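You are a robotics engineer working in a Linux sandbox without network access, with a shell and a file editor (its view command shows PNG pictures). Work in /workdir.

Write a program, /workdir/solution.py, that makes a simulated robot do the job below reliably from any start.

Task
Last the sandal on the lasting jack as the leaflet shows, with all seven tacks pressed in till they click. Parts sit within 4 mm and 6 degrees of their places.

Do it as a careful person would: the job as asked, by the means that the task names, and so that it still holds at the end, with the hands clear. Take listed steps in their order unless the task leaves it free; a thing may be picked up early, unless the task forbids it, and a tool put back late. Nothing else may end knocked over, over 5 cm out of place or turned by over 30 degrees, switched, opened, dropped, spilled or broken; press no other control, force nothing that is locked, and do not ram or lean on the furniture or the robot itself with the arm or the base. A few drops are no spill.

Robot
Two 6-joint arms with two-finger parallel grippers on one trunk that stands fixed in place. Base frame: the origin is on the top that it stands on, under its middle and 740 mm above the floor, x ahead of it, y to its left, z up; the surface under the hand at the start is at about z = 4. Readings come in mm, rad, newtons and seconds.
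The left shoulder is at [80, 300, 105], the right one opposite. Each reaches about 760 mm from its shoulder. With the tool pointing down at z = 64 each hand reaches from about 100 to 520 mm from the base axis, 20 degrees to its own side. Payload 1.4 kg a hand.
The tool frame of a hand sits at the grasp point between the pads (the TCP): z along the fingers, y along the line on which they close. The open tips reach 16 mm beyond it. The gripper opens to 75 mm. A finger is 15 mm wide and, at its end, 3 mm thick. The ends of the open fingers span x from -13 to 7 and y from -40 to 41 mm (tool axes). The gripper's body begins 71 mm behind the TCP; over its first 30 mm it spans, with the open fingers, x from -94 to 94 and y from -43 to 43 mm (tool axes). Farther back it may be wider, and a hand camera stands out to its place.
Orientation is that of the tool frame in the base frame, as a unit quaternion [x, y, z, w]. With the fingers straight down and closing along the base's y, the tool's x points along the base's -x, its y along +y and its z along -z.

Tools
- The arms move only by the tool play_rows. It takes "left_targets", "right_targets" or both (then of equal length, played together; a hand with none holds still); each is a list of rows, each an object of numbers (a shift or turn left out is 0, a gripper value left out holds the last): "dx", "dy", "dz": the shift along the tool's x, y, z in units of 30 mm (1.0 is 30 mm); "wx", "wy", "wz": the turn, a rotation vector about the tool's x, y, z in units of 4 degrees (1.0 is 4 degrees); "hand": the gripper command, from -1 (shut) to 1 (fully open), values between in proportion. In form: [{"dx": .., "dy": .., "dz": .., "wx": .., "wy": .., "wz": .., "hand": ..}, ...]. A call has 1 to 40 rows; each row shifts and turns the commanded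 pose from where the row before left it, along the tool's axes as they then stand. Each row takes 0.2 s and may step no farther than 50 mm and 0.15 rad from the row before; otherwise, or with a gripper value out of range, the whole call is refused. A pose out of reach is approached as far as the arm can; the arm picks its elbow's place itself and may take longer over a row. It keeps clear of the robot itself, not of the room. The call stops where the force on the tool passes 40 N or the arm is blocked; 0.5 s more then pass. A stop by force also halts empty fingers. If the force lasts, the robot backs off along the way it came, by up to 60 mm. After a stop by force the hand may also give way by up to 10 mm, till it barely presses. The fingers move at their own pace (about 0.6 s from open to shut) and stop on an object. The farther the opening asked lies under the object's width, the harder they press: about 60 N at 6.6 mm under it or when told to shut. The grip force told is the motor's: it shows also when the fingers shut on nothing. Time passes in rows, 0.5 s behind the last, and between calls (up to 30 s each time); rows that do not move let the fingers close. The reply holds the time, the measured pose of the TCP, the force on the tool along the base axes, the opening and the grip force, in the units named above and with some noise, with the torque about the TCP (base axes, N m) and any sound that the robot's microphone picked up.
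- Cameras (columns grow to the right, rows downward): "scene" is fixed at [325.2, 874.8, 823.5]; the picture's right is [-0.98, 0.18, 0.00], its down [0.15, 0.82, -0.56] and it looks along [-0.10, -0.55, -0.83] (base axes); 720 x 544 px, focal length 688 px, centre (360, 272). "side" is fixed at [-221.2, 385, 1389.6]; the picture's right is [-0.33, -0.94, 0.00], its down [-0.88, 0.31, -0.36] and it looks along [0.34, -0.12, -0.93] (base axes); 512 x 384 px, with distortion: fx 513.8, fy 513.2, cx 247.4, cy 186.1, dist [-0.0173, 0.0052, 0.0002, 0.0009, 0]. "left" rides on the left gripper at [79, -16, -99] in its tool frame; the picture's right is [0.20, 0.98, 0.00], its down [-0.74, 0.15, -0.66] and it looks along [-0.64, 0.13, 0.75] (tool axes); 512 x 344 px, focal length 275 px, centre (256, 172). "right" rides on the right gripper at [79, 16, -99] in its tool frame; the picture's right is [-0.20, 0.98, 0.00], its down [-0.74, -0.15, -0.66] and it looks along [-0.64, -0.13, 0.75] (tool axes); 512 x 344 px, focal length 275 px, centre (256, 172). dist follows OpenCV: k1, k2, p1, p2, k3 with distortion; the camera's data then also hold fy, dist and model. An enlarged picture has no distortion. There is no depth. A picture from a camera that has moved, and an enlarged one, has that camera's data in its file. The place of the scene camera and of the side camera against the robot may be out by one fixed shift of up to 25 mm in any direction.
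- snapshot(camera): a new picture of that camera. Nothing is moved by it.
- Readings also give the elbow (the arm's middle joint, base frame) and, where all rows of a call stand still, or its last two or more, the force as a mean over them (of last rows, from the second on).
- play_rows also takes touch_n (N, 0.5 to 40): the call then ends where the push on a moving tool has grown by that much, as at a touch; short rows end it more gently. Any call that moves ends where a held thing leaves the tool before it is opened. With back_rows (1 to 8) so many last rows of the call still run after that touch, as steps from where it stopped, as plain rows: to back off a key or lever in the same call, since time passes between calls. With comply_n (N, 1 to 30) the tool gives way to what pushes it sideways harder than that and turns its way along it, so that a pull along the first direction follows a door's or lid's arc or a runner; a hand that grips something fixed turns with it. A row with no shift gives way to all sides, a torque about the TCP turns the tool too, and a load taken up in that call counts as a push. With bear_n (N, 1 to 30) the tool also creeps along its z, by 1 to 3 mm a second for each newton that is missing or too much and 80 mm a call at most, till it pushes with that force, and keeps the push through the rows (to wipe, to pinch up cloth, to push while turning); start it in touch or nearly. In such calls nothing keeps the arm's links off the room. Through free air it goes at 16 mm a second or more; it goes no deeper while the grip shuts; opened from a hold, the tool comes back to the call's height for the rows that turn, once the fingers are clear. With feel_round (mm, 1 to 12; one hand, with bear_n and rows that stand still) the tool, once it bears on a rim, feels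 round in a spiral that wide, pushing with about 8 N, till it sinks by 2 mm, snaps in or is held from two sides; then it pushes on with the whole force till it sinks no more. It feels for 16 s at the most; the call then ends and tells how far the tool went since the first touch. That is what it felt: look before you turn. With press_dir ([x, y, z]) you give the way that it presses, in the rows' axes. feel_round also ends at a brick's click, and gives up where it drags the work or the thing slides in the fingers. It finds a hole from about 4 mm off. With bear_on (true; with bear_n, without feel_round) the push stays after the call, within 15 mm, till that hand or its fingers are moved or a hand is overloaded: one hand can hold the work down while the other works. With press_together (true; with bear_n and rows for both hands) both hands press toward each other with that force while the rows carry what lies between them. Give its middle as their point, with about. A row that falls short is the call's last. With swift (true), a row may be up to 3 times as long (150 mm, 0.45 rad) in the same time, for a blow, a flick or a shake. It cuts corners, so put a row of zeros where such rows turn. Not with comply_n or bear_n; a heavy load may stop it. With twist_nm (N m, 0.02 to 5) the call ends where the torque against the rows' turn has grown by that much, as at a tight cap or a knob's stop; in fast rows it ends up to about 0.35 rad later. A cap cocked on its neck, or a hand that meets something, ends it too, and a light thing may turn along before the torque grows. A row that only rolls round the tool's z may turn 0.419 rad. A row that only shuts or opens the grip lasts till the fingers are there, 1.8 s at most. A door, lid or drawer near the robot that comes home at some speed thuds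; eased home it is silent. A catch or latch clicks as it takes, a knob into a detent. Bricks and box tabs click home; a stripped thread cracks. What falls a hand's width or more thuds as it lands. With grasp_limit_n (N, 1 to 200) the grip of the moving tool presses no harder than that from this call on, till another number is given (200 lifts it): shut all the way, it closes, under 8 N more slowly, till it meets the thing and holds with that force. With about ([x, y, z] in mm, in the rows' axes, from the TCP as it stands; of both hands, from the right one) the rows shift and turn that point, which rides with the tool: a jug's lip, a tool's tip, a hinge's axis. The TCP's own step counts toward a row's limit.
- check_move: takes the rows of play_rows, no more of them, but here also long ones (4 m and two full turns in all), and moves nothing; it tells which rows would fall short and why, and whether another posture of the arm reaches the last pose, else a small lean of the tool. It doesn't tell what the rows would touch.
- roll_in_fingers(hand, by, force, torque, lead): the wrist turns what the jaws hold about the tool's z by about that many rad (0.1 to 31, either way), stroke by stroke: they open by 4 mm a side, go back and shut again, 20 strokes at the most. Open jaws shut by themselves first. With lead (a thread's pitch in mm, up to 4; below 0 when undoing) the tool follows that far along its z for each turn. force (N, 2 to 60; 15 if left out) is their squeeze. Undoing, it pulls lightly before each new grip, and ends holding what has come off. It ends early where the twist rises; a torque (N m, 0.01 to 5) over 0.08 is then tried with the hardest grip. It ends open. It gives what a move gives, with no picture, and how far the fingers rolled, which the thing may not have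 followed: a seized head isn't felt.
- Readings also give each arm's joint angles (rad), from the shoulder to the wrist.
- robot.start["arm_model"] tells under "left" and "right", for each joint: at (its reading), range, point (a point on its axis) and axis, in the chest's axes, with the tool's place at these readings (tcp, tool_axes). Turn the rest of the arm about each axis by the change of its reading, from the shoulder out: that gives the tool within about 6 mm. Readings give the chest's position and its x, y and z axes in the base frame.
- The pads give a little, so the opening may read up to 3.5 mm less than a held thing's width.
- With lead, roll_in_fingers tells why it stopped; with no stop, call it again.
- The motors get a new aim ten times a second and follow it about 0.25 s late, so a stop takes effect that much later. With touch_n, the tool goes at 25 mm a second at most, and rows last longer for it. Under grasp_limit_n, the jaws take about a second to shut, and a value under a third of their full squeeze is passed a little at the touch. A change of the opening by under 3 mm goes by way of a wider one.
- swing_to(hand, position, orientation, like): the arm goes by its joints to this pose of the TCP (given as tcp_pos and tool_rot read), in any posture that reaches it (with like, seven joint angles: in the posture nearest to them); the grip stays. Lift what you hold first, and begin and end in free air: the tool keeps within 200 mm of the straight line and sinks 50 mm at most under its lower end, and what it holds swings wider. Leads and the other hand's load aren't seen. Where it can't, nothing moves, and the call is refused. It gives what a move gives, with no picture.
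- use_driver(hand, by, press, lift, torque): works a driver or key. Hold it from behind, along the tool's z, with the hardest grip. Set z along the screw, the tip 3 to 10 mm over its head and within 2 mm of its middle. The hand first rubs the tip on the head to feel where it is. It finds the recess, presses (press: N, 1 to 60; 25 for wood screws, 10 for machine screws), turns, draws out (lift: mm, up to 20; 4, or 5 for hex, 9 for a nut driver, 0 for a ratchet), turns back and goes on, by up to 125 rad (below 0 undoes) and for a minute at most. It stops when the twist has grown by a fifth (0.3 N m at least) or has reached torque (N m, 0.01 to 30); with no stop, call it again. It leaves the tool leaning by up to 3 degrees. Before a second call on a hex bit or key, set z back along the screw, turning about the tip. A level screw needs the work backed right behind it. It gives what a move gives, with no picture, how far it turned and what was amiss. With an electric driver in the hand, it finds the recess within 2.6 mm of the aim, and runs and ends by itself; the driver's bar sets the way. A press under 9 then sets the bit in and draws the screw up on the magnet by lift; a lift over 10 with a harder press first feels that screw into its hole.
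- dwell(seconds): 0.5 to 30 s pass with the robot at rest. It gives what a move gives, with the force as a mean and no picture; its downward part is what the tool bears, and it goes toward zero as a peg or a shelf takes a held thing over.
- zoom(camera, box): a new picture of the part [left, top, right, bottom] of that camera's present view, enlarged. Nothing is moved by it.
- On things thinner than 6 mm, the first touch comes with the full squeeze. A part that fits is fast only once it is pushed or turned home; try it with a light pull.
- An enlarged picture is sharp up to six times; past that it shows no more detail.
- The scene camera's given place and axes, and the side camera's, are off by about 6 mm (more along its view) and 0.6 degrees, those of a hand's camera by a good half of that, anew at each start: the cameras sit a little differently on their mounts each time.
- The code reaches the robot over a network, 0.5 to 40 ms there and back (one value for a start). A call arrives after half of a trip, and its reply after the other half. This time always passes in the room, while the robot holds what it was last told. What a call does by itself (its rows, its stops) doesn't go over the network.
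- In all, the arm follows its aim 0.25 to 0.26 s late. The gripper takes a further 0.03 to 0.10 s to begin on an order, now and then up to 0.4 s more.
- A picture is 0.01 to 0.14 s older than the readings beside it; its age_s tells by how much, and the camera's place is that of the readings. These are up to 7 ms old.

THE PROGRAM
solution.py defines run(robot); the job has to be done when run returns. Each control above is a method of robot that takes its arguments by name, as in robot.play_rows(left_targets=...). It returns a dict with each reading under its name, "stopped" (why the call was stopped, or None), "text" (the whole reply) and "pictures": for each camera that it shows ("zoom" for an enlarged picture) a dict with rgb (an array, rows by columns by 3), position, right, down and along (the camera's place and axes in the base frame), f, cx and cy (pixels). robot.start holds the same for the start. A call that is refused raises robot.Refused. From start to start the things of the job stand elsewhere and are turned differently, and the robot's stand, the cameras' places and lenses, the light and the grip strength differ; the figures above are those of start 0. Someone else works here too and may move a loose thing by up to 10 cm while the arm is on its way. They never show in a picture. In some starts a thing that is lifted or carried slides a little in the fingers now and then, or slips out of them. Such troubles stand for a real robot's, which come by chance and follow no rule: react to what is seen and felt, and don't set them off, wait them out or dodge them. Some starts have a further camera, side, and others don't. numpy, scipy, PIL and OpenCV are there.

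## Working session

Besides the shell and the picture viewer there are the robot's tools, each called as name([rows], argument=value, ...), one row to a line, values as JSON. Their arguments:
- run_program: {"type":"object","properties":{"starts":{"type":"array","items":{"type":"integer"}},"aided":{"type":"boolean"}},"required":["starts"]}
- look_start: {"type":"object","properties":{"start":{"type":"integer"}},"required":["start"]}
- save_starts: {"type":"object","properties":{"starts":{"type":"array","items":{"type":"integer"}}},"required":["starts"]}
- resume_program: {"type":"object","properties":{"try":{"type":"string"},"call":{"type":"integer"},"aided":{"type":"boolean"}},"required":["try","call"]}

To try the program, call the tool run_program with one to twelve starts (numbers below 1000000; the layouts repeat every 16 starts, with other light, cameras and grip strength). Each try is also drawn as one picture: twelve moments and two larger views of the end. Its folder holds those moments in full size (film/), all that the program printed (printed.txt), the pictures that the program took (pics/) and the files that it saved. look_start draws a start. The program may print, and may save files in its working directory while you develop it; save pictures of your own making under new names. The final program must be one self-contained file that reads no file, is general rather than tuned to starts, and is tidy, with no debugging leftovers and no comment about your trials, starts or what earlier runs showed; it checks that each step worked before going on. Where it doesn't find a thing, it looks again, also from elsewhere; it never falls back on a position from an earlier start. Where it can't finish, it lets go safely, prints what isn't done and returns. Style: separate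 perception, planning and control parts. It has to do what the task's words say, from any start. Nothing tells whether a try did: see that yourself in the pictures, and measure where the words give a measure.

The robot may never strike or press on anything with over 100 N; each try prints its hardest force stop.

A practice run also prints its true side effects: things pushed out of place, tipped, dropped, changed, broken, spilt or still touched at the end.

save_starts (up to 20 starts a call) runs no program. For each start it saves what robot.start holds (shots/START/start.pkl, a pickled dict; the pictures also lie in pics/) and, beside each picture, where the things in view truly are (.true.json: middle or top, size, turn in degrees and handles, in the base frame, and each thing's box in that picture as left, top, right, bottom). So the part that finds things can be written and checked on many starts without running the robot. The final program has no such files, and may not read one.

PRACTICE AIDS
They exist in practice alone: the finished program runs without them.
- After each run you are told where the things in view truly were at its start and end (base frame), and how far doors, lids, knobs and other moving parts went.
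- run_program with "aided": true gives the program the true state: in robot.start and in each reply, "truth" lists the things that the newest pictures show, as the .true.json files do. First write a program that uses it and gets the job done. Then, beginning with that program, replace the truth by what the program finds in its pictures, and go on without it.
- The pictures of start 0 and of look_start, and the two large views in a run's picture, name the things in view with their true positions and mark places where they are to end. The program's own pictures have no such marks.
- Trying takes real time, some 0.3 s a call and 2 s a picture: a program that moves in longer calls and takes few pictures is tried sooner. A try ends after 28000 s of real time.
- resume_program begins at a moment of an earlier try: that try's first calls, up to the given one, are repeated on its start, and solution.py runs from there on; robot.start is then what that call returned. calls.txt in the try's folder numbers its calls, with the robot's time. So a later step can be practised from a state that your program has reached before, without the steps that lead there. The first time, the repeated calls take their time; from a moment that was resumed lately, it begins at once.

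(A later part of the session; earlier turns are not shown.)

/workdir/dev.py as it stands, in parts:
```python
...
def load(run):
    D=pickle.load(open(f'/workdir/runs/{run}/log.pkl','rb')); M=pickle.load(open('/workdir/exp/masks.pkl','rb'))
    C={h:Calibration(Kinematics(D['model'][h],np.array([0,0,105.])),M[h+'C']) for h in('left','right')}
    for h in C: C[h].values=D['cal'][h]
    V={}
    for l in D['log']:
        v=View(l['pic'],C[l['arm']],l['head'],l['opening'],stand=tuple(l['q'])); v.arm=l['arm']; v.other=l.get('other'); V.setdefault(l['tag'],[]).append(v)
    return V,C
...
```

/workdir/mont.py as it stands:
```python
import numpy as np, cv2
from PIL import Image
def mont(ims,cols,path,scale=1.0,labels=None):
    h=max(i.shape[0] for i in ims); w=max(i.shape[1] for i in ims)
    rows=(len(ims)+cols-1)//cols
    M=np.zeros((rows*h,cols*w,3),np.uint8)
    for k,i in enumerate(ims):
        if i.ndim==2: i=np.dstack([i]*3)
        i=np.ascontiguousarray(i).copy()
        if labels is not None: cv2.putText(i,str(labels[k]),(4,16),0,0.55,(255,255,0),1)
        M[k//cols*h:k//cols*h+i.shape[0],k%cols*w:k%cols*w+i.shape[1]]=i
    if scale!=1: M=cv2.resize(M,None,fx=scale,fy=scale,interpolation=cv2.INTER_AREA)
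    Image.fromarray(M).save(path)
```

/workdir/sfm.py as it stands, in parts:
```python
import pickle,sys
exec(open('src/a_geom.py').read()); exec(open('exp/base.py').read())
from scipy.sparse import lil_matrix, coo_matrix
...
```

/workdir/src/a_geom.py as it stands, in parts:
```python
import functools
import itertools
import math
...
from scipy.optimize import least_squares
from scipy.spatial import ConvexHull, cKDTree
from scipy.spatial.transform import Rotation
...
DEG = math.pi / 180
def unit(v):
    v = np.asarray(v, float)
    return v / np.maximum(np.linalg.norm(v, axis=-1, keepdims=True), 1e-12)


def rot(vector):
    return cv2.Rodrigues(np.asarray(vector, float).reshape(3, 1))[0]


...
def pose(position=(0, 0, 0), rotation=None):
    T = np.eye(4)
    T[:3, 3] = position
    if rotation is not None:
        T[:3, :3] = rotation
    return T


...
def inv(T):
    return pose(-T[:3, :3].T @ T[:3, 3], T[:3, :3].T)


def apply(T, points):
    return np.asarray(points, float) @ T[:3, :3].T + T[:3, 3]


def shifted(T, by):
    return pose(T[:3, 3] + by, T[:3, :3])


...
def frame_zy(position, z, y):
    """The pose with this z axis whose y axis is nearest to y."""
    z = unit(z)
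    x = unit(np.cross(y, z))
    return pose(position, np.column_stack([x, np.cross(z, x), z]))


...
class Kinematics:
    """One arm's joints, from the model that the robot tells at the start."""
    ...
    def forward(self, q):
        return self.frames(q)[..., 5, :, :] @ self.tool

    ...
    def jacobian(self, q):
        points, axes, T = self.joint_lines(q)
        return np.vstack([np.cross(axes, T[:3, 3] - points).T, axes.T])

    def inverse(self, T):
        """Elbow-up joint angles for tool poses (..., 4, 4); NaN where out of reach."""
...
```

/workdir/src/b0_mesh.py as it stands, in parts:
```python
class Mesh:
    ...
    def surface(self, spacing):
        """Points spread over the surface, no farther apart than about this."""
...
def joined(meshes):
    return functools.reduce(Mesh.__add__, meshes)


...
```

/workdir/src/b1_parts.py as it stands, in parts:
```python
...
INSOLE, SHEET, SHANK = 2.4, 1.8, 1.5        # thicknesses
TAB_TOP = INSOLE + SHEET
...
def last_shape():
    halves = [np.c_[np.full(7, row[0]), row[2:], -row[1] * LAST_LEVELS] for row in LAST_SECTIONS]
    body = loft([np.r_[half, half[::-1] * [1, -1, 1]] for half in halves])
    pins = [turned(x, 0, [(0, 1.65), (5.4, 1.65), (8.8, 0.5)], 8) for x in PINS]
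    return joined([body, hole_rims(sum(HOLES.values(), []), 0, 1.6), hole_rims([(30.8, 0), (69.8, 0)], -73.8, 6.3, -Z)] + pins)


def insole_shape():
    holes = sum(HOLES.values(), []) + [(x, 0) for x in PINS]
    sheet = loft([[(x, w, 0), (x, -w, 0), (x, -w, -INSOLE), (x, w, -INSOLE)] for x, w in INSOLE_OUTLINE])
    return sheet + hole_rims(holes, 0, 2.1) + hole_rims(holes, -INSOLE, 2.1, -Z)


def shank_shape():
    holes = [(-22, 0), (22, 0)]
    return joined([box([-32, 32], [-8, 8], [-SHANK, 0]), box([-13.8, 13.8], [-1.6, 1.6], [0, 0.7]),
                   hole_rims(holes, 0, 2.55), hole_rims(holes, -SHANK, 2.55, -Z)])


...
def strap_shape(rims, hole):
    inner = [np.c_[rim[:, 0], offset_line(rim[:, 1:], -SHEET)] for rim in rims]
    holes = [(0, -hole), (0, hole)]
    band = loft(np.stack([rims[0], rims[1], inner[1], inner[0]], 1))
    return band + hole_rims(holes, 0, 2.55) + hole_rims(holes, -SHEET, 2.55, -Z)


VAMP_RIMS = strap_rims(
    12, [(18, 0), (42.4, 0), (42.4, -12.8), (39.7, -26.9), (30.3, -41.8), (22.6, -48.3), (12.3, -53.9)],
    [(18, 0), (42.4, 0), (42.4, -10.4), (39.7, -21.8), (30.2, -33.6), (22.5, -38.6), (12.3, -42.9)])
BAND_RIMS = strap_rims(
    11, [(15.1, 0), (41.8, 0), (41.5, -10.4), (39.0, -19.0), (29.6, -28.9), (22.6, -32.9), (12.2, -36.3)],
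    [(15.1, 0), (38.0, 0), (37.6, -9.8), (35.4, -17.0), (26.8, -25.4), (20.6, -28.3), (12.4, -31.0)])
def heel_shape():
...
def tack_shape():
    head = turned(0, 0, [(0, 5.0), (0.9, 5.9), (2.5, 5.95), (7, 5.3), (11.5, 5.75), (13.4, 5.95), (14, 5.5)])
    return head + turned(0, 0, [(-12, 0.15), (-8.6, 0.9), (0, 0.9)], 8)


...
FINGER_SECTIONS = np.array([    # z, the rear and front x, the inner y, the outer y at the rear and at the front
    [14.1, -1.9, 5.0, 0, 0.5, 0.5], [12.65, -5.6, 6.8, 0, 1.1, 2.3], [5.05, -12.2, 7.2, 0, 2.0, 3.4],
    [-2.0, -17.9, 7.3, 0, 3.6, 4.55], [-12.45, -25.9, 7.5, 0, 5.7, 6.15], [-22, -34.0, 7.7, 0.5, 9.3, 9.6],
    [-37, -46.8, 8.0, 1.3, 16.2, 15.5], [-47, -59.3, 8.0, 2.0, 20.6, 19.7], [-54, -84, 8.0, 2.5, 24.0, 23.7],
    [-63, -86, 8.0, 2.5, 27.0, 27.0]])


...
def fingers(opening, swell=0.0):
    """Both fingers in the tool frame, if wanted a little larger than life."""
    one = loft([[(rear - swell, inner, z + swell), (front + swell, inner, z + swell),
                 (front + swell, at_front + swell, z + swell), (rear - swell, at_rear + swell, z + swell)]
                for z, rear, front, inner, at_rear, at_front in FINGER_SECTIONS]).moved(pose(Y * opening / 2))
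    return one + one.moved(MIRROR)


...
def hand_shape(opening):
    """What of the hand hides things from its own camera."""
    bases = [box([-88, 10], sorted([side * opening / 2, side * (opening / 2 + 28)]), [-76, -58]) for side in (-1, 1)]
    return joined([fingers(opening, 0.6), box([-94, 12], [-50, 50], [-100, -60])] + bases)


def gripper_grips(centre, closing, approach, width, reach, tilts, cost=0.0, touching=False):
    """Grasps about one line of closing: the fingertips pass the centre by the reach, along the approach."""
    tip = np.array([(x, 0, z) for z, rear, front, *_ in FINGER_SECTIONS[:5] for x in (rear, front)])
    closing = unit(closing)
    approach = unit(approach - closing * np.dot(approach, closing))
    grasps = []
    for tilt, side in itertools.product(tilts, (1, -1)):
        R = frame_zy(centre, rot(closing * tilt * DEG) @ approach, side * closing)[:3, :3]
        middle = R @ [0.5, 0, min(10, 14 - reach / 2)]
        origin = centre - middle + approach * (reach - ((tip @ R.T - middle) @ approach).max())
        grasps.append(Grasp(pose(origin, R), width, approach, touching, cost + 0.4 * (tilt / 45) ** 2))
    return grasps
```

View /workdir/pics/lay0.png

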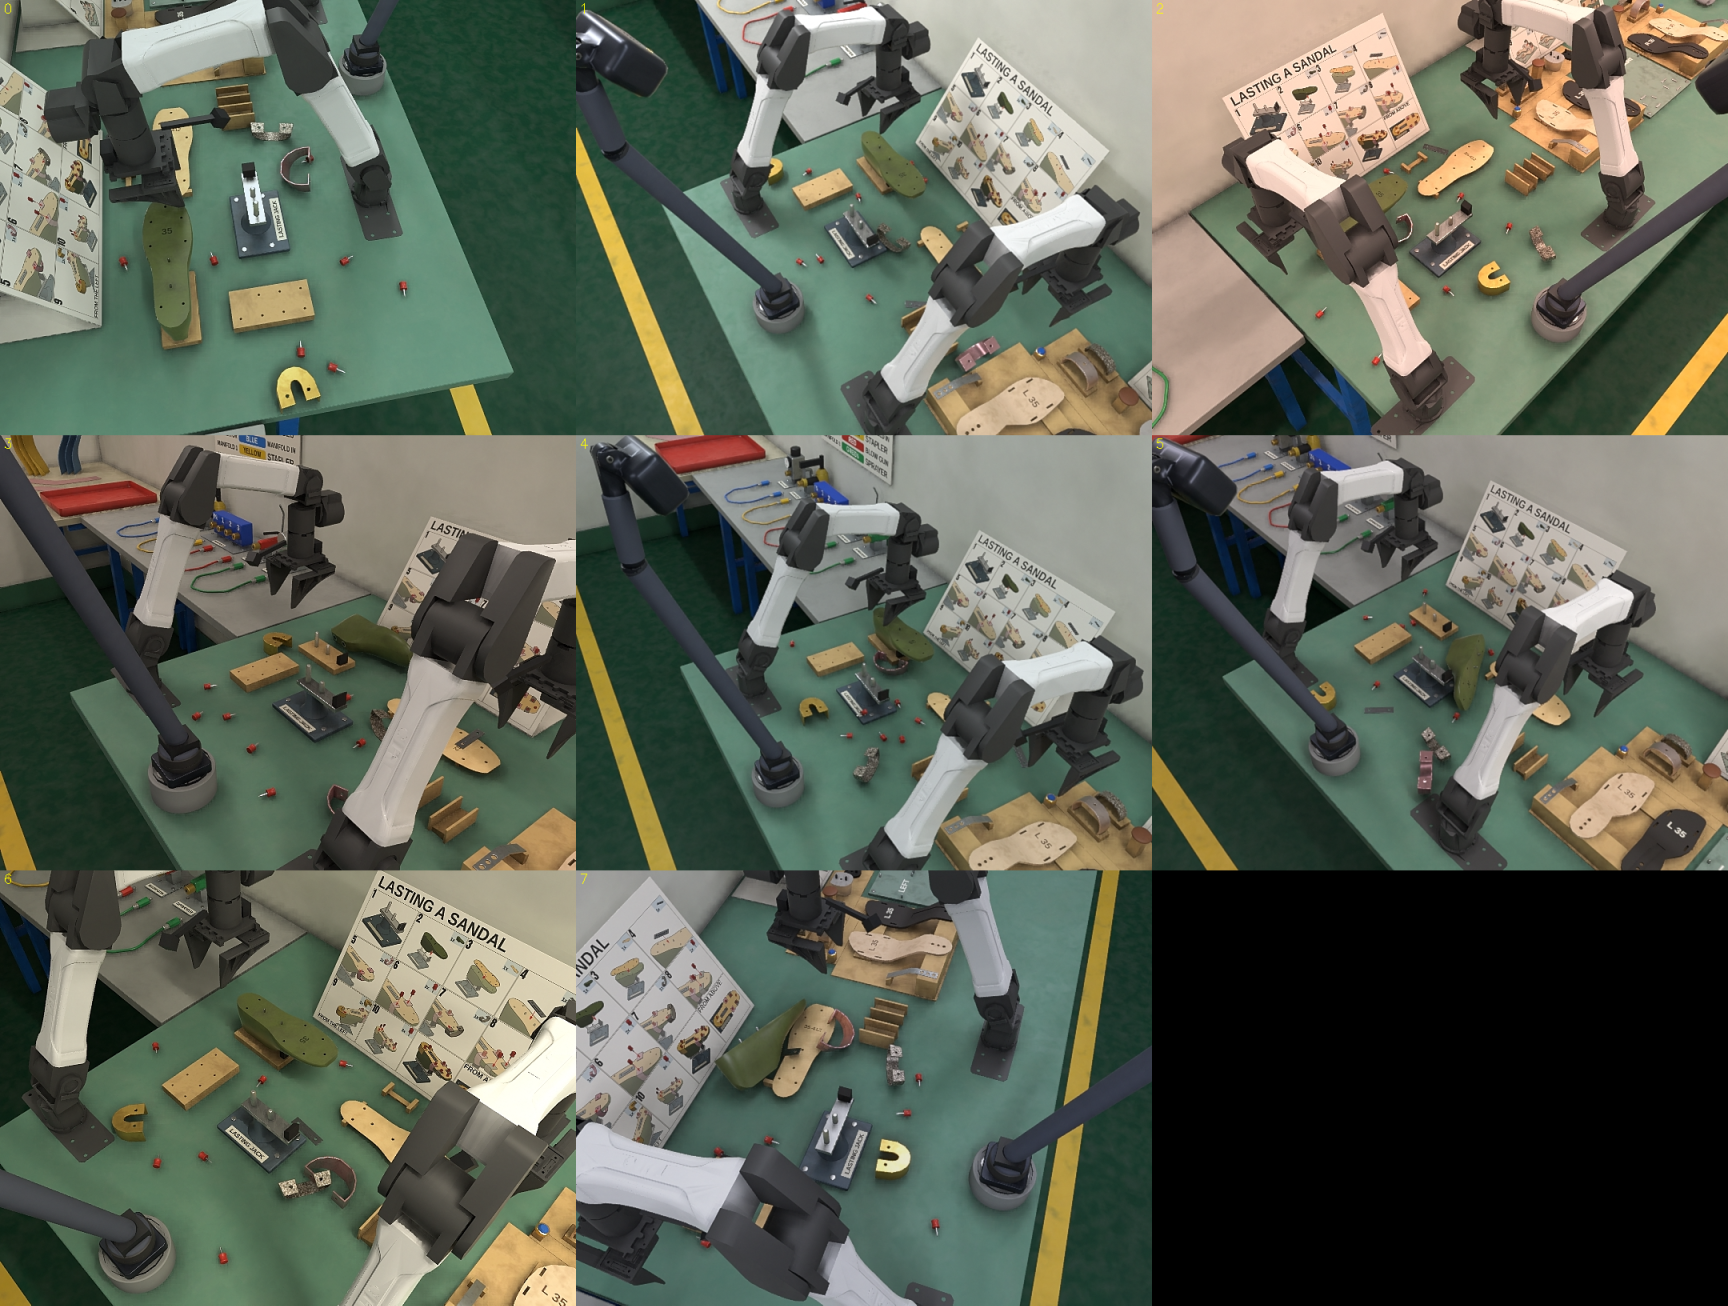

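View /workdir/pics/lay1.png

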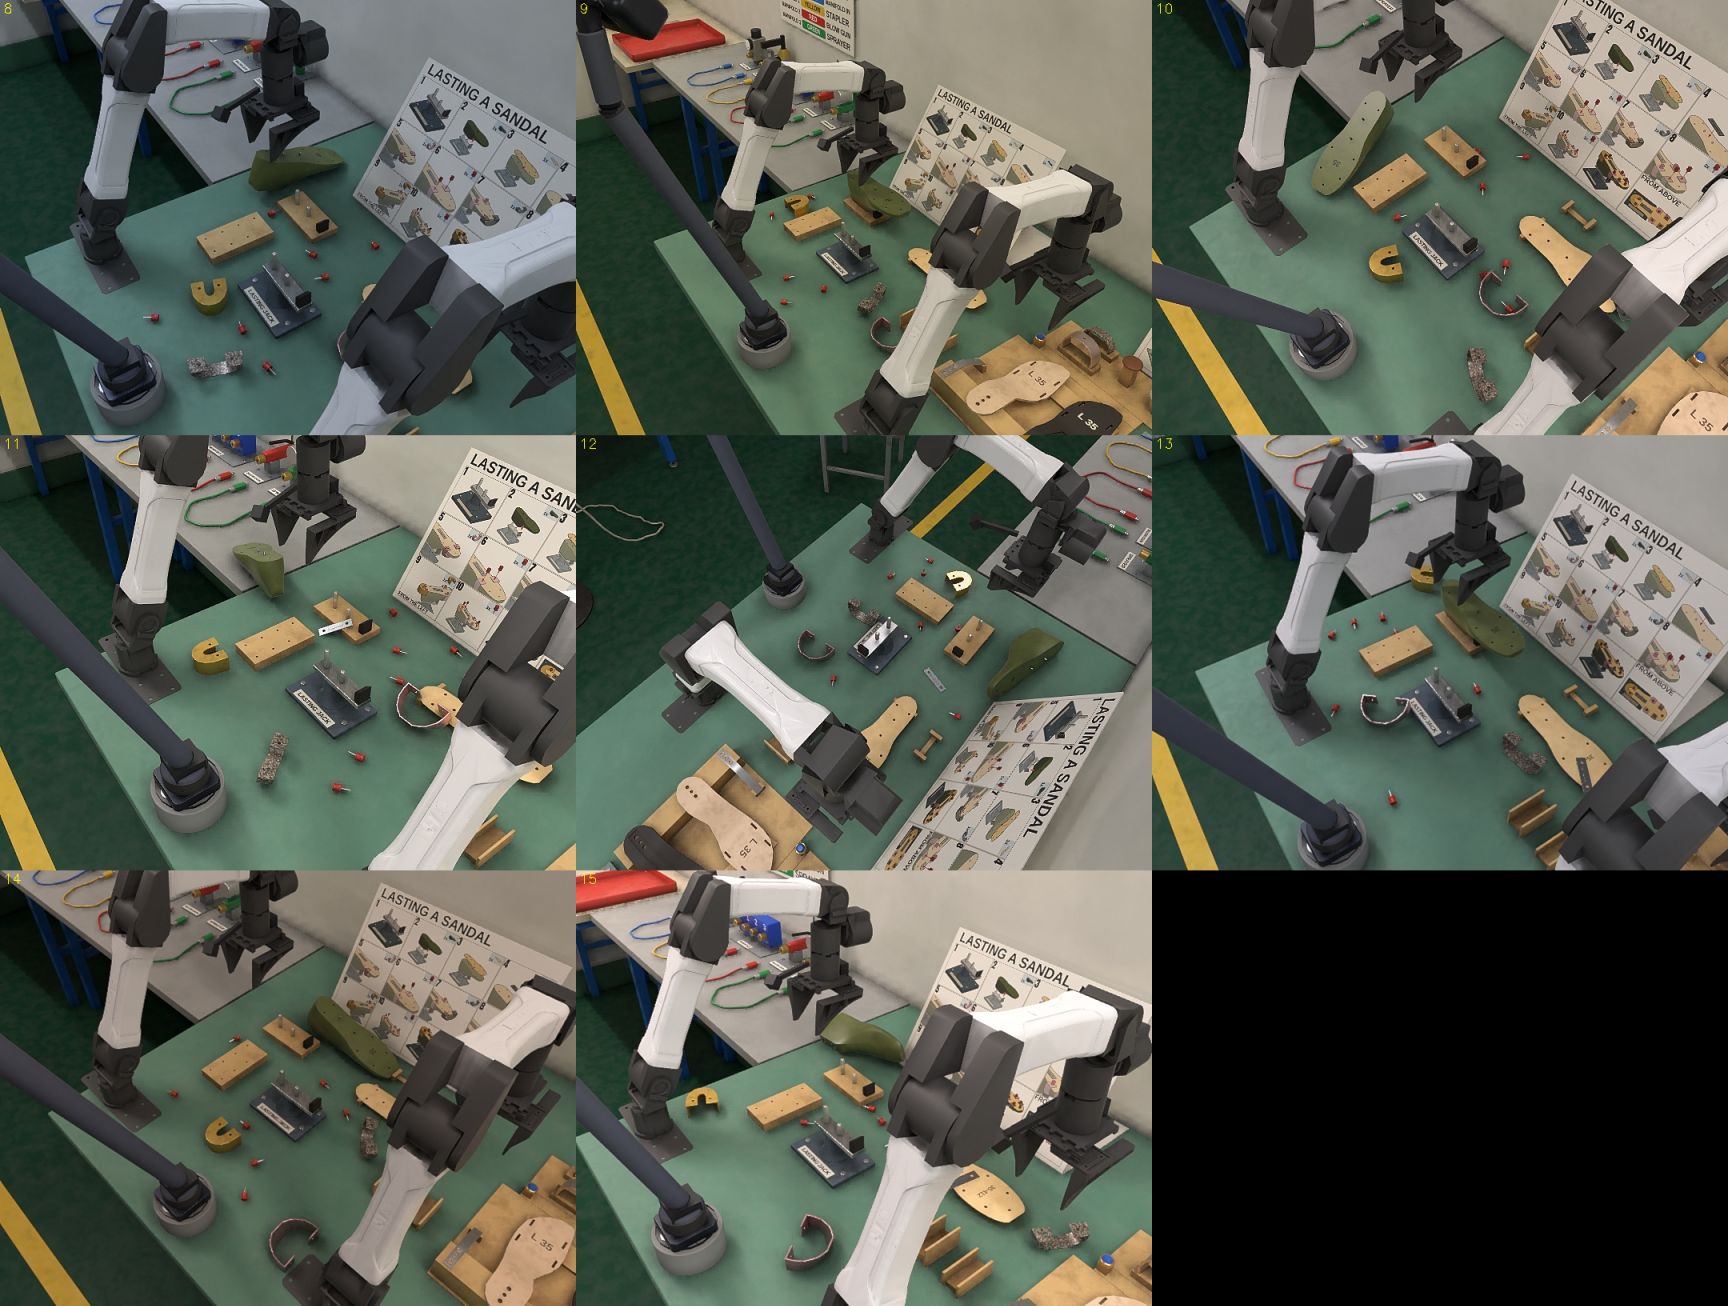

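```bash
cd /workdir; python - <<'E'
from dev import *
for run in ('009_start6','009_start22'):
    D=pickle.load(open(f'runs/{run}/log.pkl','rb')); k=Kinematics(D['model']['left'],np.array([0,0,105.]))
    R=D['R']; prev=None
    print(run)
    for i,r in enumerate(R):
        q=k.inverse(r['T']); c=k.inverse(r['cmd'])
        if prev is not None and (r['tag'] in('ease','step0') and run=='009_start6' or r['tag']=='ease3' and run!='009_start6'):
            print(r['tag'],'dc',np.round((c-prev[1])*1e3).astype(int),'dq',np.round((q-prev[0])*1e3,1),'c-q',np.round((c-q)*1e3,1))
        prev=q,c
for h in('left','right'):
    k=Kinematics(D['model'][h],np.array([0,0,105.])); print(k.axes[0],k.points,k.forward(np.array([-0.5,0.1,1.4,1.0,1.57,0]))[:3,3],k.wrist_in_tool,k.at)
print([r['text'] for r in R if r['tag']=='bear10'][0])
E
```

```text
009_start6
step0 dc [-3  3 -3  0 -1 -2] dq [-3.3 -0.5 -1.8  4.  -2.4 -2.7] c-q [  4.  -10.5   0.4  12.3   7.3   0.3]
step0 dc [-2  3 -3  0 -1 -2] dq [ 0.7  0.2  0.3 -0.4  0.4  0.6] c-q [ 0.8 -8.1 -2.4 12.6  5.7 -2.4]
step0 dc [-2  3 -3  0 -1 -2] dq [-1.4 -0.   0.  -0.  -0.7 -1.3] c-q [-0.3 -5.5 -5.  12.6  5.2 -3.3]
step0 dc [-2  3 -3  0 -1 -2] dq [-0.3 -0.8 -0.2  4.   1.   0.2] c-q [-2.4 -2.  -7.3  8.5  2.9 -5.7]
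step0 dc [-2  3 -3  0 -1 -2] dq [-0.5  0.  -1.4 -0.9  0.3 -1.4] c-q [-4.4  0.6 -8.5  9.3  1.4 -6.4]
step0 dc [-2  3 -3  0 -1 -2] dq [-2.3 -1.2  0.3 -0.1  1.4 -2.7] c-q [ -4.5   4.4 -11.4   9.4  -1.2  -5.9]
step0 dc [-2  3 -3  0 -1 -2] dq [-6.2 -0.3 -3.4  1.2 -4.1 -5.1] c-q [ -0.7   7.4 -10.6   8.1   1.7  -2.9]
step0 dc [ 2 -3  3  0  1  2] dq [ 1.7 -0.1 -0.3  0.4  0.8  1.5] c-q [-0.   4.9 -7.7  7.8  2.1 -2.2]
step0 dc [ 2 -3  3  0  1  2] dq [ 1.   0.8 -1.8  2.8 -0.3  1.1] c-q [ 1.4  1.4 -3.3  5.   3.5 -1.2]
step0 dc [ 2 -3  3  0  1  2] dq [ 3.5  1.  -1.3  1.3  3.   0.8] c-q [ 0.4 -2.2  0.6  3.8  1.7  0.2]
step0 dc [ 2 -3  3  0  1  2] dq [-0.6 -1.5  2.6 -1.8 -2.1 -0. ] c-q [ 3.5 -3.3  0.5  5.7  5.   2.3]
step0 dc [ 2 -3  3  0  1  2] dq [ 1.8  1.  -1.5  3.   1.9  1.3] c-q [ 4.1 -6.9  4.5  2.8  4.3  3.2]
step0 dc [ 2 -3  3  0  1  2] dq [-1.5 -1.2  3.3 -0.9 -3.8 -2.4] c-q [ 8.1 -8.3  3.8  3.8  9.3  7.8]
step0 dc [ 3 -3  3  0  1  2] dq [ 6.6 -6.8  4.6 -1.9  4.6  4.6] c-q [ 4.  -4.1  1.7  5.7  5.9  5.4]
step0 dc [ 3 -3  2  0  1  2] dq [ 0.6  0.6 -0.5  0.9 -2.2  1.2] c-q [ 5.9 -7.3  4.7  4.9  9.4  6.3]
step0 dc [ 3 -3  2  0  1  2] dq [ 0.  -0.1  0.5 -0.4  0.   0. ] c-q [ 8.4 -9.8  6.6  5.5 10.6  8.5]
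step0 dc [ 3 -3  2  0  1  2] dq [ 2.1 -5.   5.7 -0.7  1.   1.8] c-q [ 8.9 -7.3  3.4  6.3 10.9  9. ]
step0 dc [-1  1 -1  0  0 -1] dq [-0.5 -0.1  0.6 -0.4 -0.2 -0.4] c-q [ 8.6 -6.4  2.1  6.7 10.8  8.7]
step0 dc [-1  1 -1  0  0 -1] dq [ 0.4  2.4 -2.5  3.1  1.4  0.8] c-q [ 7.5 -8.1  3.9  3.5  9.   7.2]
step0 dc [-1  1 -1  0  0 -1] dq [0. 0. 0. 0. 0. 0.] c-q [ 6.8 -7.3  3.1  3.5  8.6  6.6]
step0 dc [-1  1 -1  0  0 -1] dq [0. 0. 0. 0. 0. 0.] c-q [ 6.  -6.5  2.4  3.4  8.3  5.9]
step0 dc [-1  1 -1  0  0 -1] dq [ 0.3 -0.3  0.3  0.   0.1  0.2] c-q [ 5.  -5.5  1.4  3.4  7.8  5. ]
step0 dc [-1  1 -1  0  0 -1] dq [-1.5  0.2  0.3 -0.7 -0.3  0.5] c-q [ 5.7 -4.9  0.3  4.   7.6  3.9]
step0 dc [-1  1 -1  0  0 -1] dq [ 0.7 -0.1 -0.3  0.4  0.4  0.6] c-q [ 4.2 -4.  -0.1  3.6  6.9  2.6]
step0 dc [-1  1 -1  0  0 -1] dq [ 1.   0.3 -0.8  0.7  0.  -0.9] c-q [ 2.5 -3.6 -0.   2.9  6.5  2.9]
ease dc [  5 -28  74 -78  -3 -18] dq [  4.6 -25.   62.5 -64.    0.3 -12.7] c-q [ 1.3 -3.6  3.4 -9.   0.5 -5.8]
ease dc [ -9 -88  45  39  78  10] dq [ -4.2 -84.7  40.2  29.   75.1   5.5] c-q [-3.9 -6.9  8.5  0.6  3.1 -1.6]
ease dc [  34  222 -364  148  -14   51] dq [  27.1  211.3 -350.8  142.8  -10.7   40.3] c-q [ 2.6  3.8 -4.6  6.3 -0.5  8.9]
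ease dc [-133 -162  314 -155 -196 -151] dq [-124.5 -157.3  312.4 -149.2 -187.5 -136.9] c-q [-5.2 -1.7  0.1 -1.4 -9.4 -6.8]
ease dc [135 -27   1  33 208 121] dq [123.2 -25.    0.4  27.6 190.  107.1] c-q [ 7.2 -3.2  0.8  4.5  8.8  7.7]
ease dc [ -39  156 -193   74 -108  -40] dq [ -26.1  147.1 -187.2   74.5  -89.9  -30.7] c-q [-5.5  5.8 -4.9  3.9 -9.4 -2. ]
ease dc [ -28  -93  188 -178  -75  -90] dq [ -33.5  -83.   179.4 -164.8  -81.7  -93.5] c-q [ 0.1 -4.4  3.7 -9.7 -2.4  1.3]
ease dc [ 24  29 -46 175 128  -8] dq [ 21.   21.9 -39.7 158.7 120.6  -8. ] c-q [ 3.4  2.2 -2.6  6.5  5.1  1.7]
ease dc [ -11 -106  144 -125   44   67] dq [  -7.9  -97.9  138.3 -113.3   38.8   60.9] c-q [-0.  -6.2  2.6 -5.4 10.5  7.6]
ease dc [ -29  110 -168  -11 -129   56] dq [ -30.1   94.6 -151.2  -16.2 -117.3   59. ] c-q [  1.    9.4 -14.5  -0.7  -0.9   4.9]
ease dc [118  63  -1  33 128  77] dq [114.5  71.9 -20.9  35.3 118.8  78.1] c-q [ 4.   0.3  5.3 -2.5  8.   3.7]
ease dc [ -52 -152  161  -29   78 -103] dq [ -50.8 -147.4  164.9  -27.2   85.4 -100.6] c-q [ 2.3 -3.9  1.8 -3.9  1.   1.1]
ease dc [ 72  19  39 -95 -15  44] dq [ 72.2  13.4  40.1 -97.  -15.4  41.2] c-q [ 2.3  1.4  0.7 -1.7  1.6  4. ]
ease dc [-180   39 -161  130 -133  -31] dq [-176.6   36.6 -155.2  123.  -128.4  -29.9] c-q [-1.3  4.1 -4.8  5.6 -3.3  2.4]
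009_start22
ease3 dc [  31   62  -73   -5 -103 -138] dq [  27.8   63.4  -73.5   -0.4 -100.2 -131.6] c-q [ 0.6  4.5 -9.7  4.3 -9.2 -6.4]
ease3 dc [ 15 -16 -27  95 133  51] dq [  8.7  -5.9 -31.3  94.3 119.   40.9] c-q [ 5.8 -5.5 -6.5  5.7  6.8  3.4]
ease3 dc [137 -10 -31  67 105 125] dq [132.2  -9.8 -35.2  67.2 104.1 119. ] c-q [ 7.1 -3.  -6.5  9.2  5.5  9. ]
ease3 dc [  14  -25  160 -206    5   27] dq [  16.6  -25.1  152.  -192.4   11.    28.4] c-q [ 3.8 -2.9  1.4 -4.6 -0.2  7.1]
ease3 dc [-126  139 -304  194 -149  -81] dq [-120.   128.6 -295.8  182.1 -140.9  -72.8] c-q [-2.7  7.2 -7.7  7.3 -8.7 -1.3]
ease3 dc [  47 -100  290 -135  -14  -17] dq [  41.4  -93.5  287.3 -126.   -19.9  -17.6] c-q [ 2.6  0.9 -4.7 -1.9 -3.1 -0.8]
ease3 dc [-25 -79  26  -2 117  94] dq [-18.9 -72.9  14.9   4.4 114.3  89.5] c-q [-3.6 -5.4  6.2 -7.8  0.1  3.7]
ease3 dc [  24   69 -150   25  -10  -44] dq [  16.6   59.4 -135.5   12.2   -8.1  -37.9] c-q [ 4.3  4.2 -7.9  4.6 -1.8 -2.6]
ease3 dc [-114   47  -11  115 -174 -154] dq [-108.3   43.5  -13.9  113.2 -171.1 -155.4] c-q [-1.2  7.9 -5.4  6.6 -5.1 -1. ]
ease3 dc [  21  107 -167   -7   40   69] dq [  15.9  116.1 -172.4    1.7   29.8   59.1] c-q [ 3.7 -0.9  0.2 -2.3  5.5  8.6]
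ease3 dc [ 106 -254  246  -63   84   50] dq [ 109.3 -252.8  244.4  -59.3   87.8   53.4] c-q [ 0.4 -2.5  1.7 -5.8  1.9  4.6]
ease3 dc [-37  90 -62  21   5 123] dq [-30.9  83.4 -53.1  11.8   7.9 120.6] c-q [-5.7  3.9 -7.3  3.4 -1.2  7.5]
ease3 dc [ 87   6 -12  55 152  10] dq [ 78.8   4.2 -12.5  51.8 148.2  12.1] c-q [ 2.6  5.3 -7.3  6.3  2.7  5.8]
ease3 dc [ -89   45   98 -187 -181  -11] dq [ -83.7   44.5   96.3 -180.4 -173.3   -7.7] c-q [-2.2  5.5 -5.5  0.1 -4.8  2. ]
[ 0.  0. -1.] [[ 60.  300.   64.1]
 [ 80.  299.8 105. ]
 [195.2 299.  342.6]
 [446.2 297.2 367.2]
 [484.8 297.  292.7]
 [444.9 297.1 257.9]] [406.83 489.28 226.08] [ -43.99    0.05 -166.34] [0.01 0.45 1.26 1.44 1.57 0.01]
[0. 0. 1.] [[  60.  -300.    64.1]
 [  80.  -299.9  105. ]
 [ 194.8 -299.1  342.8]
 [ 446.5 -297.6  360.3]
 [ 484.3 -297.4  285.4]
 [ 444.  -297.4  251. ]] [ 406.86 -489.26  226.05] [ -43.96   -0.04 -166.32] [0.01 0.45 1.29 1.42 1.56 0.01]
time: 169.2
left_tcp_pos: [334.4, 300.7, 14.7]
left_tool_rot: [0.001, 1.0, -0.001, 0.009]
left_ft_force: [2.1, 0.1, 9.2]
left_mean force: [0.45, -0.32, 7.05]
left_wrist_torque: [0.01, -0.03, -0.03]
left_opening: 0.0
left_gripper_force: 36.4
left_joint angles: [-0.003, 0.248, 0.0, 1.993, 0.883, 1.569, -0.003]
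left_elbow: [145.9, 305.0, 361.6]
right_tcp_pos: [405.1, -490.7, 226.5]
right_tool_rot: [0.235, 0.92, -0.078, 0.304]
right_ft_force: [0.2, -0.1, 0.3]
right_mean force: [-0.13, 0.08, 0.03]
right_wrist_torque: [0.02, -0.03, 0.0]
right_opening: 75.2
right_gripper_force: 0.0
right_joint angles: [-0.506, 0.099, 0.0, 1.396, 1.005, 1.569, -0.005]
right_elbow: [95.6, -321.5, 368.5]
left joints allow a turn about the tool's z of: [2.094, -2.094]
chest position: [0.1, 0.0, 105.0]
chest axes: [[1.0, 0.0, 0.0001], [0.0, 1.0, 0.0001], [-0.0001, -0.0001, 1.0]]
```

```bash
cd /workdir; python - <<'E'
from dev import *
for run in ('009_start6','009_start22'):
    D=pickle.load(open(f'runs/{run}/log.pkl','rb')); k=Kinematics(D['model']['left'],np.array([0,0,105.]))
    for r in D['R']:
        if r['tag'].startswith('bear'):
            q=k.inverse(r['T']); c=k.inverse(r['cmd']); J=k.jacobian(q)
            print(r['tag'],r['f'],r['T'][:3,3],q, J[2])
print(D['model']['left'].keys())
D=pickle.load(open('shots/3/start.pkl','rb')); print(D.keys()); print(D['text'])
for s in range(16):
    D=pickle.load(open(f'shots/{s}/start.pkl','rb')); print(s,D['left_tcp_pos'],D['right_tcp_pos'],D['chest position'],list(D['pictures']))
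M=pickle.load(open('exp/masks.pkl','rb')); print(M['leftC'],M['rightC'],M['q'])
E
```

```text
bear3 [-3.   0.5  2.9] [329.9 300.4  14.9] [-0.    0.24  2.    0.89  1.57  0.  ] [   0.   -249.9  -187.34   41.59   -0.38    0.09]
bear10 [ 2.6  0.3 10.3] [331.3 299.8  14.6] [-0.    0.24  2.    0.88  1.57  0.  ] [  -0.   -251.3  -188.29   40.63   -0.39    0.09]
bear20 [ 0.8  0.3 19.4] [331.3 299.1  13.6] [0.   0.24 2.01 0.87 1.57 0.  ] [  -0.   -251.3  -189.27   39.18   -0.41    0.09]
bear3 [-0.3 -0.6  1.3] [333.3 300.8  17.2] [-0.    0.24  1.99  0.89  1.57 -0.  ] [   0.   -253.3  -190.06   40.1    -0.26    0.09]
bear10 [2.1 0.1 9.2] [334.4 300.7  14.7] [-0.    0.25  1.99  0.88  1.57 -0.01] [   0.   -254.4  -189.61   39.62   -0.2     0.09]
bear20 [ 2.9 -0.8 18.6] [334.4 301.   13.7] [-0.    0.25  2.    0.88  1.57 -0.  ] [   0.   -254.4  -189.2    39.62   -0.24    0.09]
dict_keys(['at', 'range', 'point', 'axis', 'slides', 'tcp', 'tool_axes'])
dict_keys(['stopped', 'text', 'time', 'left_tcp_pos', 'left_tool_rot', 'left_ft_force', 'left_wrist_torque', 'left_opening', 'left_gripper_force', 'left_joint angles', 'left_elbow', 'right_tcp_pos', 'right_tool_rot', 'right_ft_force', 'right_wrist_torque', 'right_opening', 'right_gripper_force', 'right_joint angles', 'right_elbow', 'chest position', 'chest axes', 'pictures', 'arm_model'])
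time: 0.0
left_tcp_pos: [396.7, 296.4, 111.8]
left_tool_rot: [-0.001, 1.0, -0.003, -0.011]
left_ft_force: [-0.4, -0.6, 0.1]
left_wrist_torque: [0.01, -0.02, -0.03]
left_opening: 74.9
left_gripper_force: 0.1
left_joint angles: [0.007, 0.447, 0.0, 1.332, 1.386, 1.564, 0.009]
left_elbow: [194.1, 299.0, 343.9]
right_tcp_pos: [398.1, -296.3, 118.9]
right_tool_rot: [0.0, 1.0, 0.003, -0.017]
right_ft_force: [0.7, -0.2, 0.4]
right_wrist_torque: [0.05, -0.01, -0.03]
right_opening: 75.2
right_gripper_force: 0.0
right_joint angles: [0.007, 0.466, 0.0, 1.279, 1.431, 1.566, 0.007]
right_elbow: [195.9, -298.3, 341.5]
chest position: [-0.2, -0.2, 104.9]
chest axes: [[1.0, 0.0, 0.0], [0.0, 1.0, 0.0], [0.0, 0.0, 1.0]]
0 [398.1, 296.1, 106.1] [398.9, -296.3, 118.1] [0.0, -0.2, 105.0] ['scene', 'right', 'left', 'side']
1 [396.8, 296.5, 112.0] [398.1, -296.3, 119.1] [0.0, 0.2, 104.8] ['scene', 'right', 'left', 'side']
2 [395.1, 296.2, 113.0] [398.6, -296.5, 119.0] [-0.1, -0.1, 105.0] ['scene', 'right', 'left', 'side']
3 [396.7, 296.4, 111.8] [398.1, -296.3, 118.9] [-0.2, -0.2, 104.9] ['scene', 'right', 'left', 'side']
4 [398.7, 296.1, 108.8] [399.3, -296.5, 116.9] [0.0, -0.0, 105.0] ['scene', 'right', 'left', 'side']
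5 [398.4, 296.1, 118.1] [399.1, -296.8, 124.3] [0.1, -0.1, 104.9] ['scene', 'right', 'left', 'side']
6 [399.3, 296.6, 127.7] [397.1, -296.5, 121.0] [0.0, -0.1, 104.9] ['scene', 'right', 'left', 'side']
7 [398.7, 296.0, 112.8] [397.8, -296.9, 120.1] [0.0, 0.0, 105.0] ['scene', 'right', 'left', 'side']
8 [396.6, 296.5, 112.3] [399.1, -296.4, 118.6] [0.1, -0.1, 105.1] ['scene', 'right', 'left', 'side']
9 [397.8, 295.9, 112.3] [398.9, -296.5, 119.0] [0.0, 0.1, 104.8] ['scene', 'right', 'left', 'side']
10 [397.8, 296.1, 115.6] [395.0, -297.0, 122.7] [-0.0, 0.1, 104.8] ['scene', 'right', 'left', 'side']
11 [393.1, 296.2, 114.4] [399.0, -296.5, 119.2] [0.1, -0.1, 105.0] ['scene', 'right', 'left', 'side']
12 [398.3, 296.3, 112.2] [398.7, -296.3, 118.9] [-0.1, -0.0, 104.8] ['scene', 'right', 'left', 'side']
13 [397.8, 296.0, 116.0] [395.2, -296.6, 123.4] [0.0, 0.0, 105.1] ['scene', 'right', 'left', 'side']
14 [398.2, 296.2, 124.7] [393.7, -296.7, 127.3] [-0.0, -0.1, 105.0] ['scene', 'right', 'left', 'side']
15 [399.8, 296.2, 106.7] [395.8, -296.2, 122.1] [-0.2, 0.1, 104.9] ['scene', 'right', 'left', 'side']
[[  0.2   -0.74  -0.64  79.16]
 [  0.98   0.15   0.13 -16.47]
 [  0.    -0.66   0.75 -99.36]
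 [  0.     0.     0.     1.  ]] [[  -0.2    -0.74   -0.64   79.07]
 [   0.98   -0.15   -0.13   16.72]
 [  -0.     -0.66    0.75 -100.28]
 [   0.      0.      0.      1.  ]] {'left': [array([ 0.22, -0.25,  1.81,  1.37,  1.15,  0.24]), array([ 0.47, -0.21,  1.64,  1.14,  0.95,  1.48]), array([0.49, 0.06, 1.76, 0.82, 1.03, 1.55]), array([0.69, 0.43, 1.12, 1.17, 0.94, 1.37]), array([0.82, 0.06, 1.45, 1.41, 1.42, 1.76]), array([ 0.91,  0.01,  1.64,  1.12,  2.12, -1.  ]), array([ 0.89, -0.52,  2.07,  1.07,  2.08, -1.6 ]), array([ 1.01,  0.09,  1.66,  1.33,  2.24, -1.75])], 'right': [array([0.55, 0.39, 1.16, 1.36, 1.  , 0.4 ]), array([ 0.56, -0.44,  1.81,  1.34,  1.18,  0.81]), array([ 0.27, -0.41,  2.15,  0.96,  0.96,  1.76]), array([0.18, 0.01, 1.53, 1.36, 0.84, 1.66]), array([0.79, 0.53, 1.02, 1.45, 0.97, 1.18]), array([ 1.02, -0.07,  1.84,  1.42,  2.29, -0.94]), array([ 0.97,  0.3 ,  1.35,  0.98,  2.23, -1.72]), array([ 1.03, -0.41,  1.74,  1.31,  2.1 , -1.69])]}
```

```bash
cd /workdir; python - <<'E'
import re
s=open('src/a_geom.py').read()
s=s.replace("import functools\n","import collections\nimport functools\n").replace("from scipy.spatial import","from scipy.sparse.csgraph import dijkstra\nfrom scipy.spatial import")
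open('src/a_geom.py','w').write(s)
s=open('src/b1_parts.py').read()
s=s[:s.index("\n\ndef gripper_grips")]
s=s.replace("""    [-63, -86, 8.0, 2.5, 27.0, 27.0]])
""","""    [-63, -86, 8.0, 2.5, 27.0, 27.0], [-76, -86, 8.0, 2.5, 28.0, 28.0]])
FINGER_CORNERS = np.array([(x, y, z) for z, rear, front, inner, _, outer in FINGER_SECTIONS
                           for x in (rear, front) for y in (inner, outer)])
FINGERTIP, OPEN = 14.1, 75.0
""").replace("""    bases = [box([-88, 10], sorted([side * opening / 2, side * (opening / 2 + 28)]), [-76, -58]) for side in (-1, 1)]
    return joined([fingers(opening, 0.6), box([-94, 12], [-50, 50], [-100, -60])] + bases)""","""    return fingers(opening, 0.6) + box([-94, 12], [-50, 50], [-100, -60])""")
open('src/b1_parts.py','w').write(s)
E
cat > src/b2_grasps.py <<'E'


# ======================================================================
# How each part can be held, how it can lie, and the way to its place
# ======================================================================

Grasp = collections.namedtuple("Grasp", "pose width approach touching cost")
TILTS = (-45, -30, -15, 0, 15, 30, 45)


def grasps_across(centre, closing, approach, width, reach, tilts=TILTS, cost=0.0, touching=False):
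    """Grasps about one line of closing: the fingertips pass the centre by the reach, along the approach.

    Touching grasps are those whose fingertips come down on what the part lies on.
    """
    closing = unit(closing)
    approach = unit(approach - closing * np.dot(approach, closing))
    grasps = []
    for tilt, side in itertools.product(tilts, (1, -1)):
        R = frame_zy(centre, rot(closing * tilt * DEG) @ approach, side * closing)[:3, :3]
        middle = R @ [0.5, 0, min(10, FINGERTIP - reach / 2)]
        ahead = ((FINGER_CORNERS[:20] * [1, 0, 1] @ R.T - middle) @ approach).max()
        origin = np.array(centre) - middle + approach * (reach - ahead)
        grasps.append(Grasp(pose(origin, R), width, approach, touching, cost + 0.4 * (tilt / 45) ** 2))
    return grasps


def last_grasps():
    grasps = []
    for x, cost in ((88, 0), (76, 0.3), (60, 0.8)):
        grasps += grasps_across((x, 0, 0), Y, -Z, 51.6, 26, (-60,) + TILTS + (60,), cost)
    for (x, depth, cost), side in itertools.product(((136, 42, 2), (146, 38, 2.5), (160, 33, 3.5)), (-1, 1)):
        grasps += grasps_across((x, 0, -depth / 2), Z, side * Y, depth, 5, cost=cost)
    return grasps


def insole_grasps():
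    return [g for x, cost in ((86, 0), (74, 0.4), (56, 1.0)) for g in grasps_across((x, 0, 0), Y, -Z, 52.2, 6, cost=cost)]


def shank_grasps():
    return [g for x, cost in ((0, 0), (-12, 0.3), (12, 0.3), (-24, 1), (24, 1))
            for g in grasps_across((x, 0, 0), Y, -Z, 16, SHANK, (-40, -25, 0, 25, 40), cost, touching=True)]


def tab_grasps(rims, reach, touching=False):
    """Grasps from above, across one tab from rim to rim."""
    width, middle = rims[1, 0, 0] - rims[0, 0, 0], rims[0, 0, 1] + 8
    return [g for side in (-1, 1) for g in grasps_across((0, side * middle, 0), X, -Z, width, reach, touching=touching)]


def strap_grasps(rims):
    width, grasps = rims[1, 0, 0] - rims[0, 0, 0], tab_grasps(rims, 9)
    for k in range(len(rims[0]) - 1):
        ends = rims[:, k:k + 2].mean(1)
        inward = unit(np.cross(rims[:, k + 1].mean(0) - rims[:, k].mean(0), ends[1] - ends[0]))
        inward *= np.sign(np.dot(inward, rims.mean((0, 1)) - ends[0]))
        tab = k in (0, len(rims[0]) - 2)
        if tab or k in (2, 4, 6, 8, 10):
            for near, far in (ends, ends[::-1]):
                grasps += grasps_across(near + inward * SHEET / 2, inward, far - near, SHEET, 11,
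                                        (-55, -30, 0, 30, 55), 0.0 if tab or k == 6 else 0.4)
        if k in (2, 6, 10):
            grasps += grasps_across(ends.mean(0), X, inward, width, 8, (-30, 0, 30), 0.5)
    return grasps


def heel_grasps():
    sides = (((0, 0, 0), -Z, 15, 0), ((-9, 0, 0), -Z, 15, 0.2), ((-2, 0, -28.7), Z, 15, 0), ((0, 0, -12), X, 10, 0.5))
    return [g for centre, approach, reach, cost in sides for g in grasps_across(centre, Y, approach, 58, reach, cost=cost)]


def tack_grasps():
    from_side = grasps_across((0, 0, 8), Y, -X, 12, 5, (-50, -45, -38, -20, 0, 20, 38, 45, 50))
    return from_side + grasps_across((0, 0, 0), Y, Z, 12, 11, (-45, 0, 45), 0.5)


class Part:
    """A kind of part. Its rests are the poses in which it lies still with its middle over the origin."""

    def __init__(self, name, mesh, grasps, downs, turns=1):
        self.name, self.mesh, self.grasps = name, mesh, grasps
        self.turns = [pose(rotation=rot(Z * 2 * math.pi * k / turns)) for k in range(turns)]
        self.centre = (mesh.points.min(0) + mesh.points.max(0)) / 2
        self.radius = np.linalg.norm(mesh.points - self.centre, axis=1).max()
        self.hull = ConvexHull(mesh.points)
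        self.corners = mesh.points[self.hull.vertices]
        self.rests = [self.resting(down) for down in downs]

    def resting(self, down):
        faces = self.hull.equations[:, :3]
        down = faces[np.argmax(faces @ unit(down))]
        T = inv(frame_zy(self.centre, -down, Y if abs(down[1]) < 0.7 else Z))
        return shifted(T, -Z * apply(T, self.corners)[:, 2].min())

    def middle(self, T):
        return apply(T, self.centre)

    @functools.cached_property
    def cloud(self):
        return self.mesh.surface(np.clip(self.radius / 30, 1.6, 3.0))

    @functools.cached_property
    def sketch(self):
        """Few points that stand for the part while it is carried."""
        return self.mesh.surface(np.clip(self.radius / 5, 5, 16))


LAST = Part("last", last_shape(), last_grasps(), [(0.384, 0, -0.923), (-0.085, 0.969, -0.231), (-0.085, -0.969, -0.231), Z])
INSOLE_PART = Part("insole", insole_shape(), insole_grasps(), [-Z])
SHANK_PART = Part("shank", shank_shape(), shank_grasps(), [-Z], turns=2)
VAMP = Part("vamp strap", strap_shape(VAMP_RIMS, 27), strap_grasps(VAMP_RIMS), [(0.417, 0, -0.909), X, -X, Z])
BAND = Part("toe band", strap_shape(BAND_RIMS, 24), strap_grasps(BAND_RIMS), [(0.234, 0, -0.972), X, -X, Z])
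HEEL = Part("heel piece", heel_shape(), heel_grasps(), [-Z, Z])
TACK = Part("tack", tack_shape(), tack_grasps(), [-X, Z], turns=16)
PARTS = [LAST, INSOLE_PART, SHANK_PART, VAMP, BAND, HEEL, TACK]

PLACES = {LAST: pose(), INSOLE_PART: pose([0, 0, INSOLE]), SHANK_PART: pose([86, 0, INSOLE + SHANK]),
          VAMP: pose([140, 0, TAB_TOP]), BAND: pose([185, 0, TAB_TOP]), HEEL: pose([34, 0, TAB_TOP])}
E
python - <<'E'
from dev import *
for p in PARTS:
    t=time.time(); print(p.name,len(p.grasps),p.radius,len(p.cloud),len(p.sketch),time.time()-t)
    for r in p.rests: print('   ',r[2],p.middle(r))
E
```

```text
last 138 118.45875073205863 5963 218 0.08243227005004883
    [ -0.4    0.     0.92 101.5 ] [ 0.    0.   26.67]
    [ 0.08 -0.97  0.24 27.08] [ 0.    0.   28.99]
    [ 0.08  0.97  0.24 27.08] [ 0.    0.   28.99]
    [ 0.   0.  -1.   8.8] [ 0.    0.   41.33]
insole 42 114.17587310811335 3156 71 0.04158496856689453
    [-0.   -0.    1.    2.45] [0.   0.   1.25]
shank 50 33.002357870309815 902 33 0.020562171936035156
    [ 0.   -0.    1.    1.55] [0.   0.   1.12]
vamp strap 186 51.64025198428063 3829 74 0.03445863723754883
    [-0.42 -0.    0.91 44.  ] [ 0.    0.   19.52]
    [-1. -0. -0. 12.] [ 0.  0. 12.]
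    [ 1.  0. -0. 12.] [ 0.  0. 12.]
    [-0.    0.   -1.    0.05] [ 0.    0.   26.98]
toe band 186 46.869559684298295 3596 66 0.03352165222167969
    [-0.23 -0.    0.97 32.71] [ 0.    0.   15.09]
    [-1.  0.  0. 11.] [ 0.  0. 11.]
    [ 1.  0. -0. 11.] [ 0.  0. 11.]
    [-0.   -0.   -1.    0.05] [ 0.    0.   18.18]
heel piece 56 41.70112459598143 5182 120 0.046068429946899414
    [ 0.   0.   1.  28.7] [ 0.    0.   14.38]
    [ 0.    0.   -1.    0.05] [ 0.    0.   14.38]
tack 24 14.115594213493104 362 36 0.018919944763183594
    [0.98 0.2  0.   5.84] [0.   0.   5.84]
    [-0.  0. -1. 14.] [ 0.  0. 13.]
```

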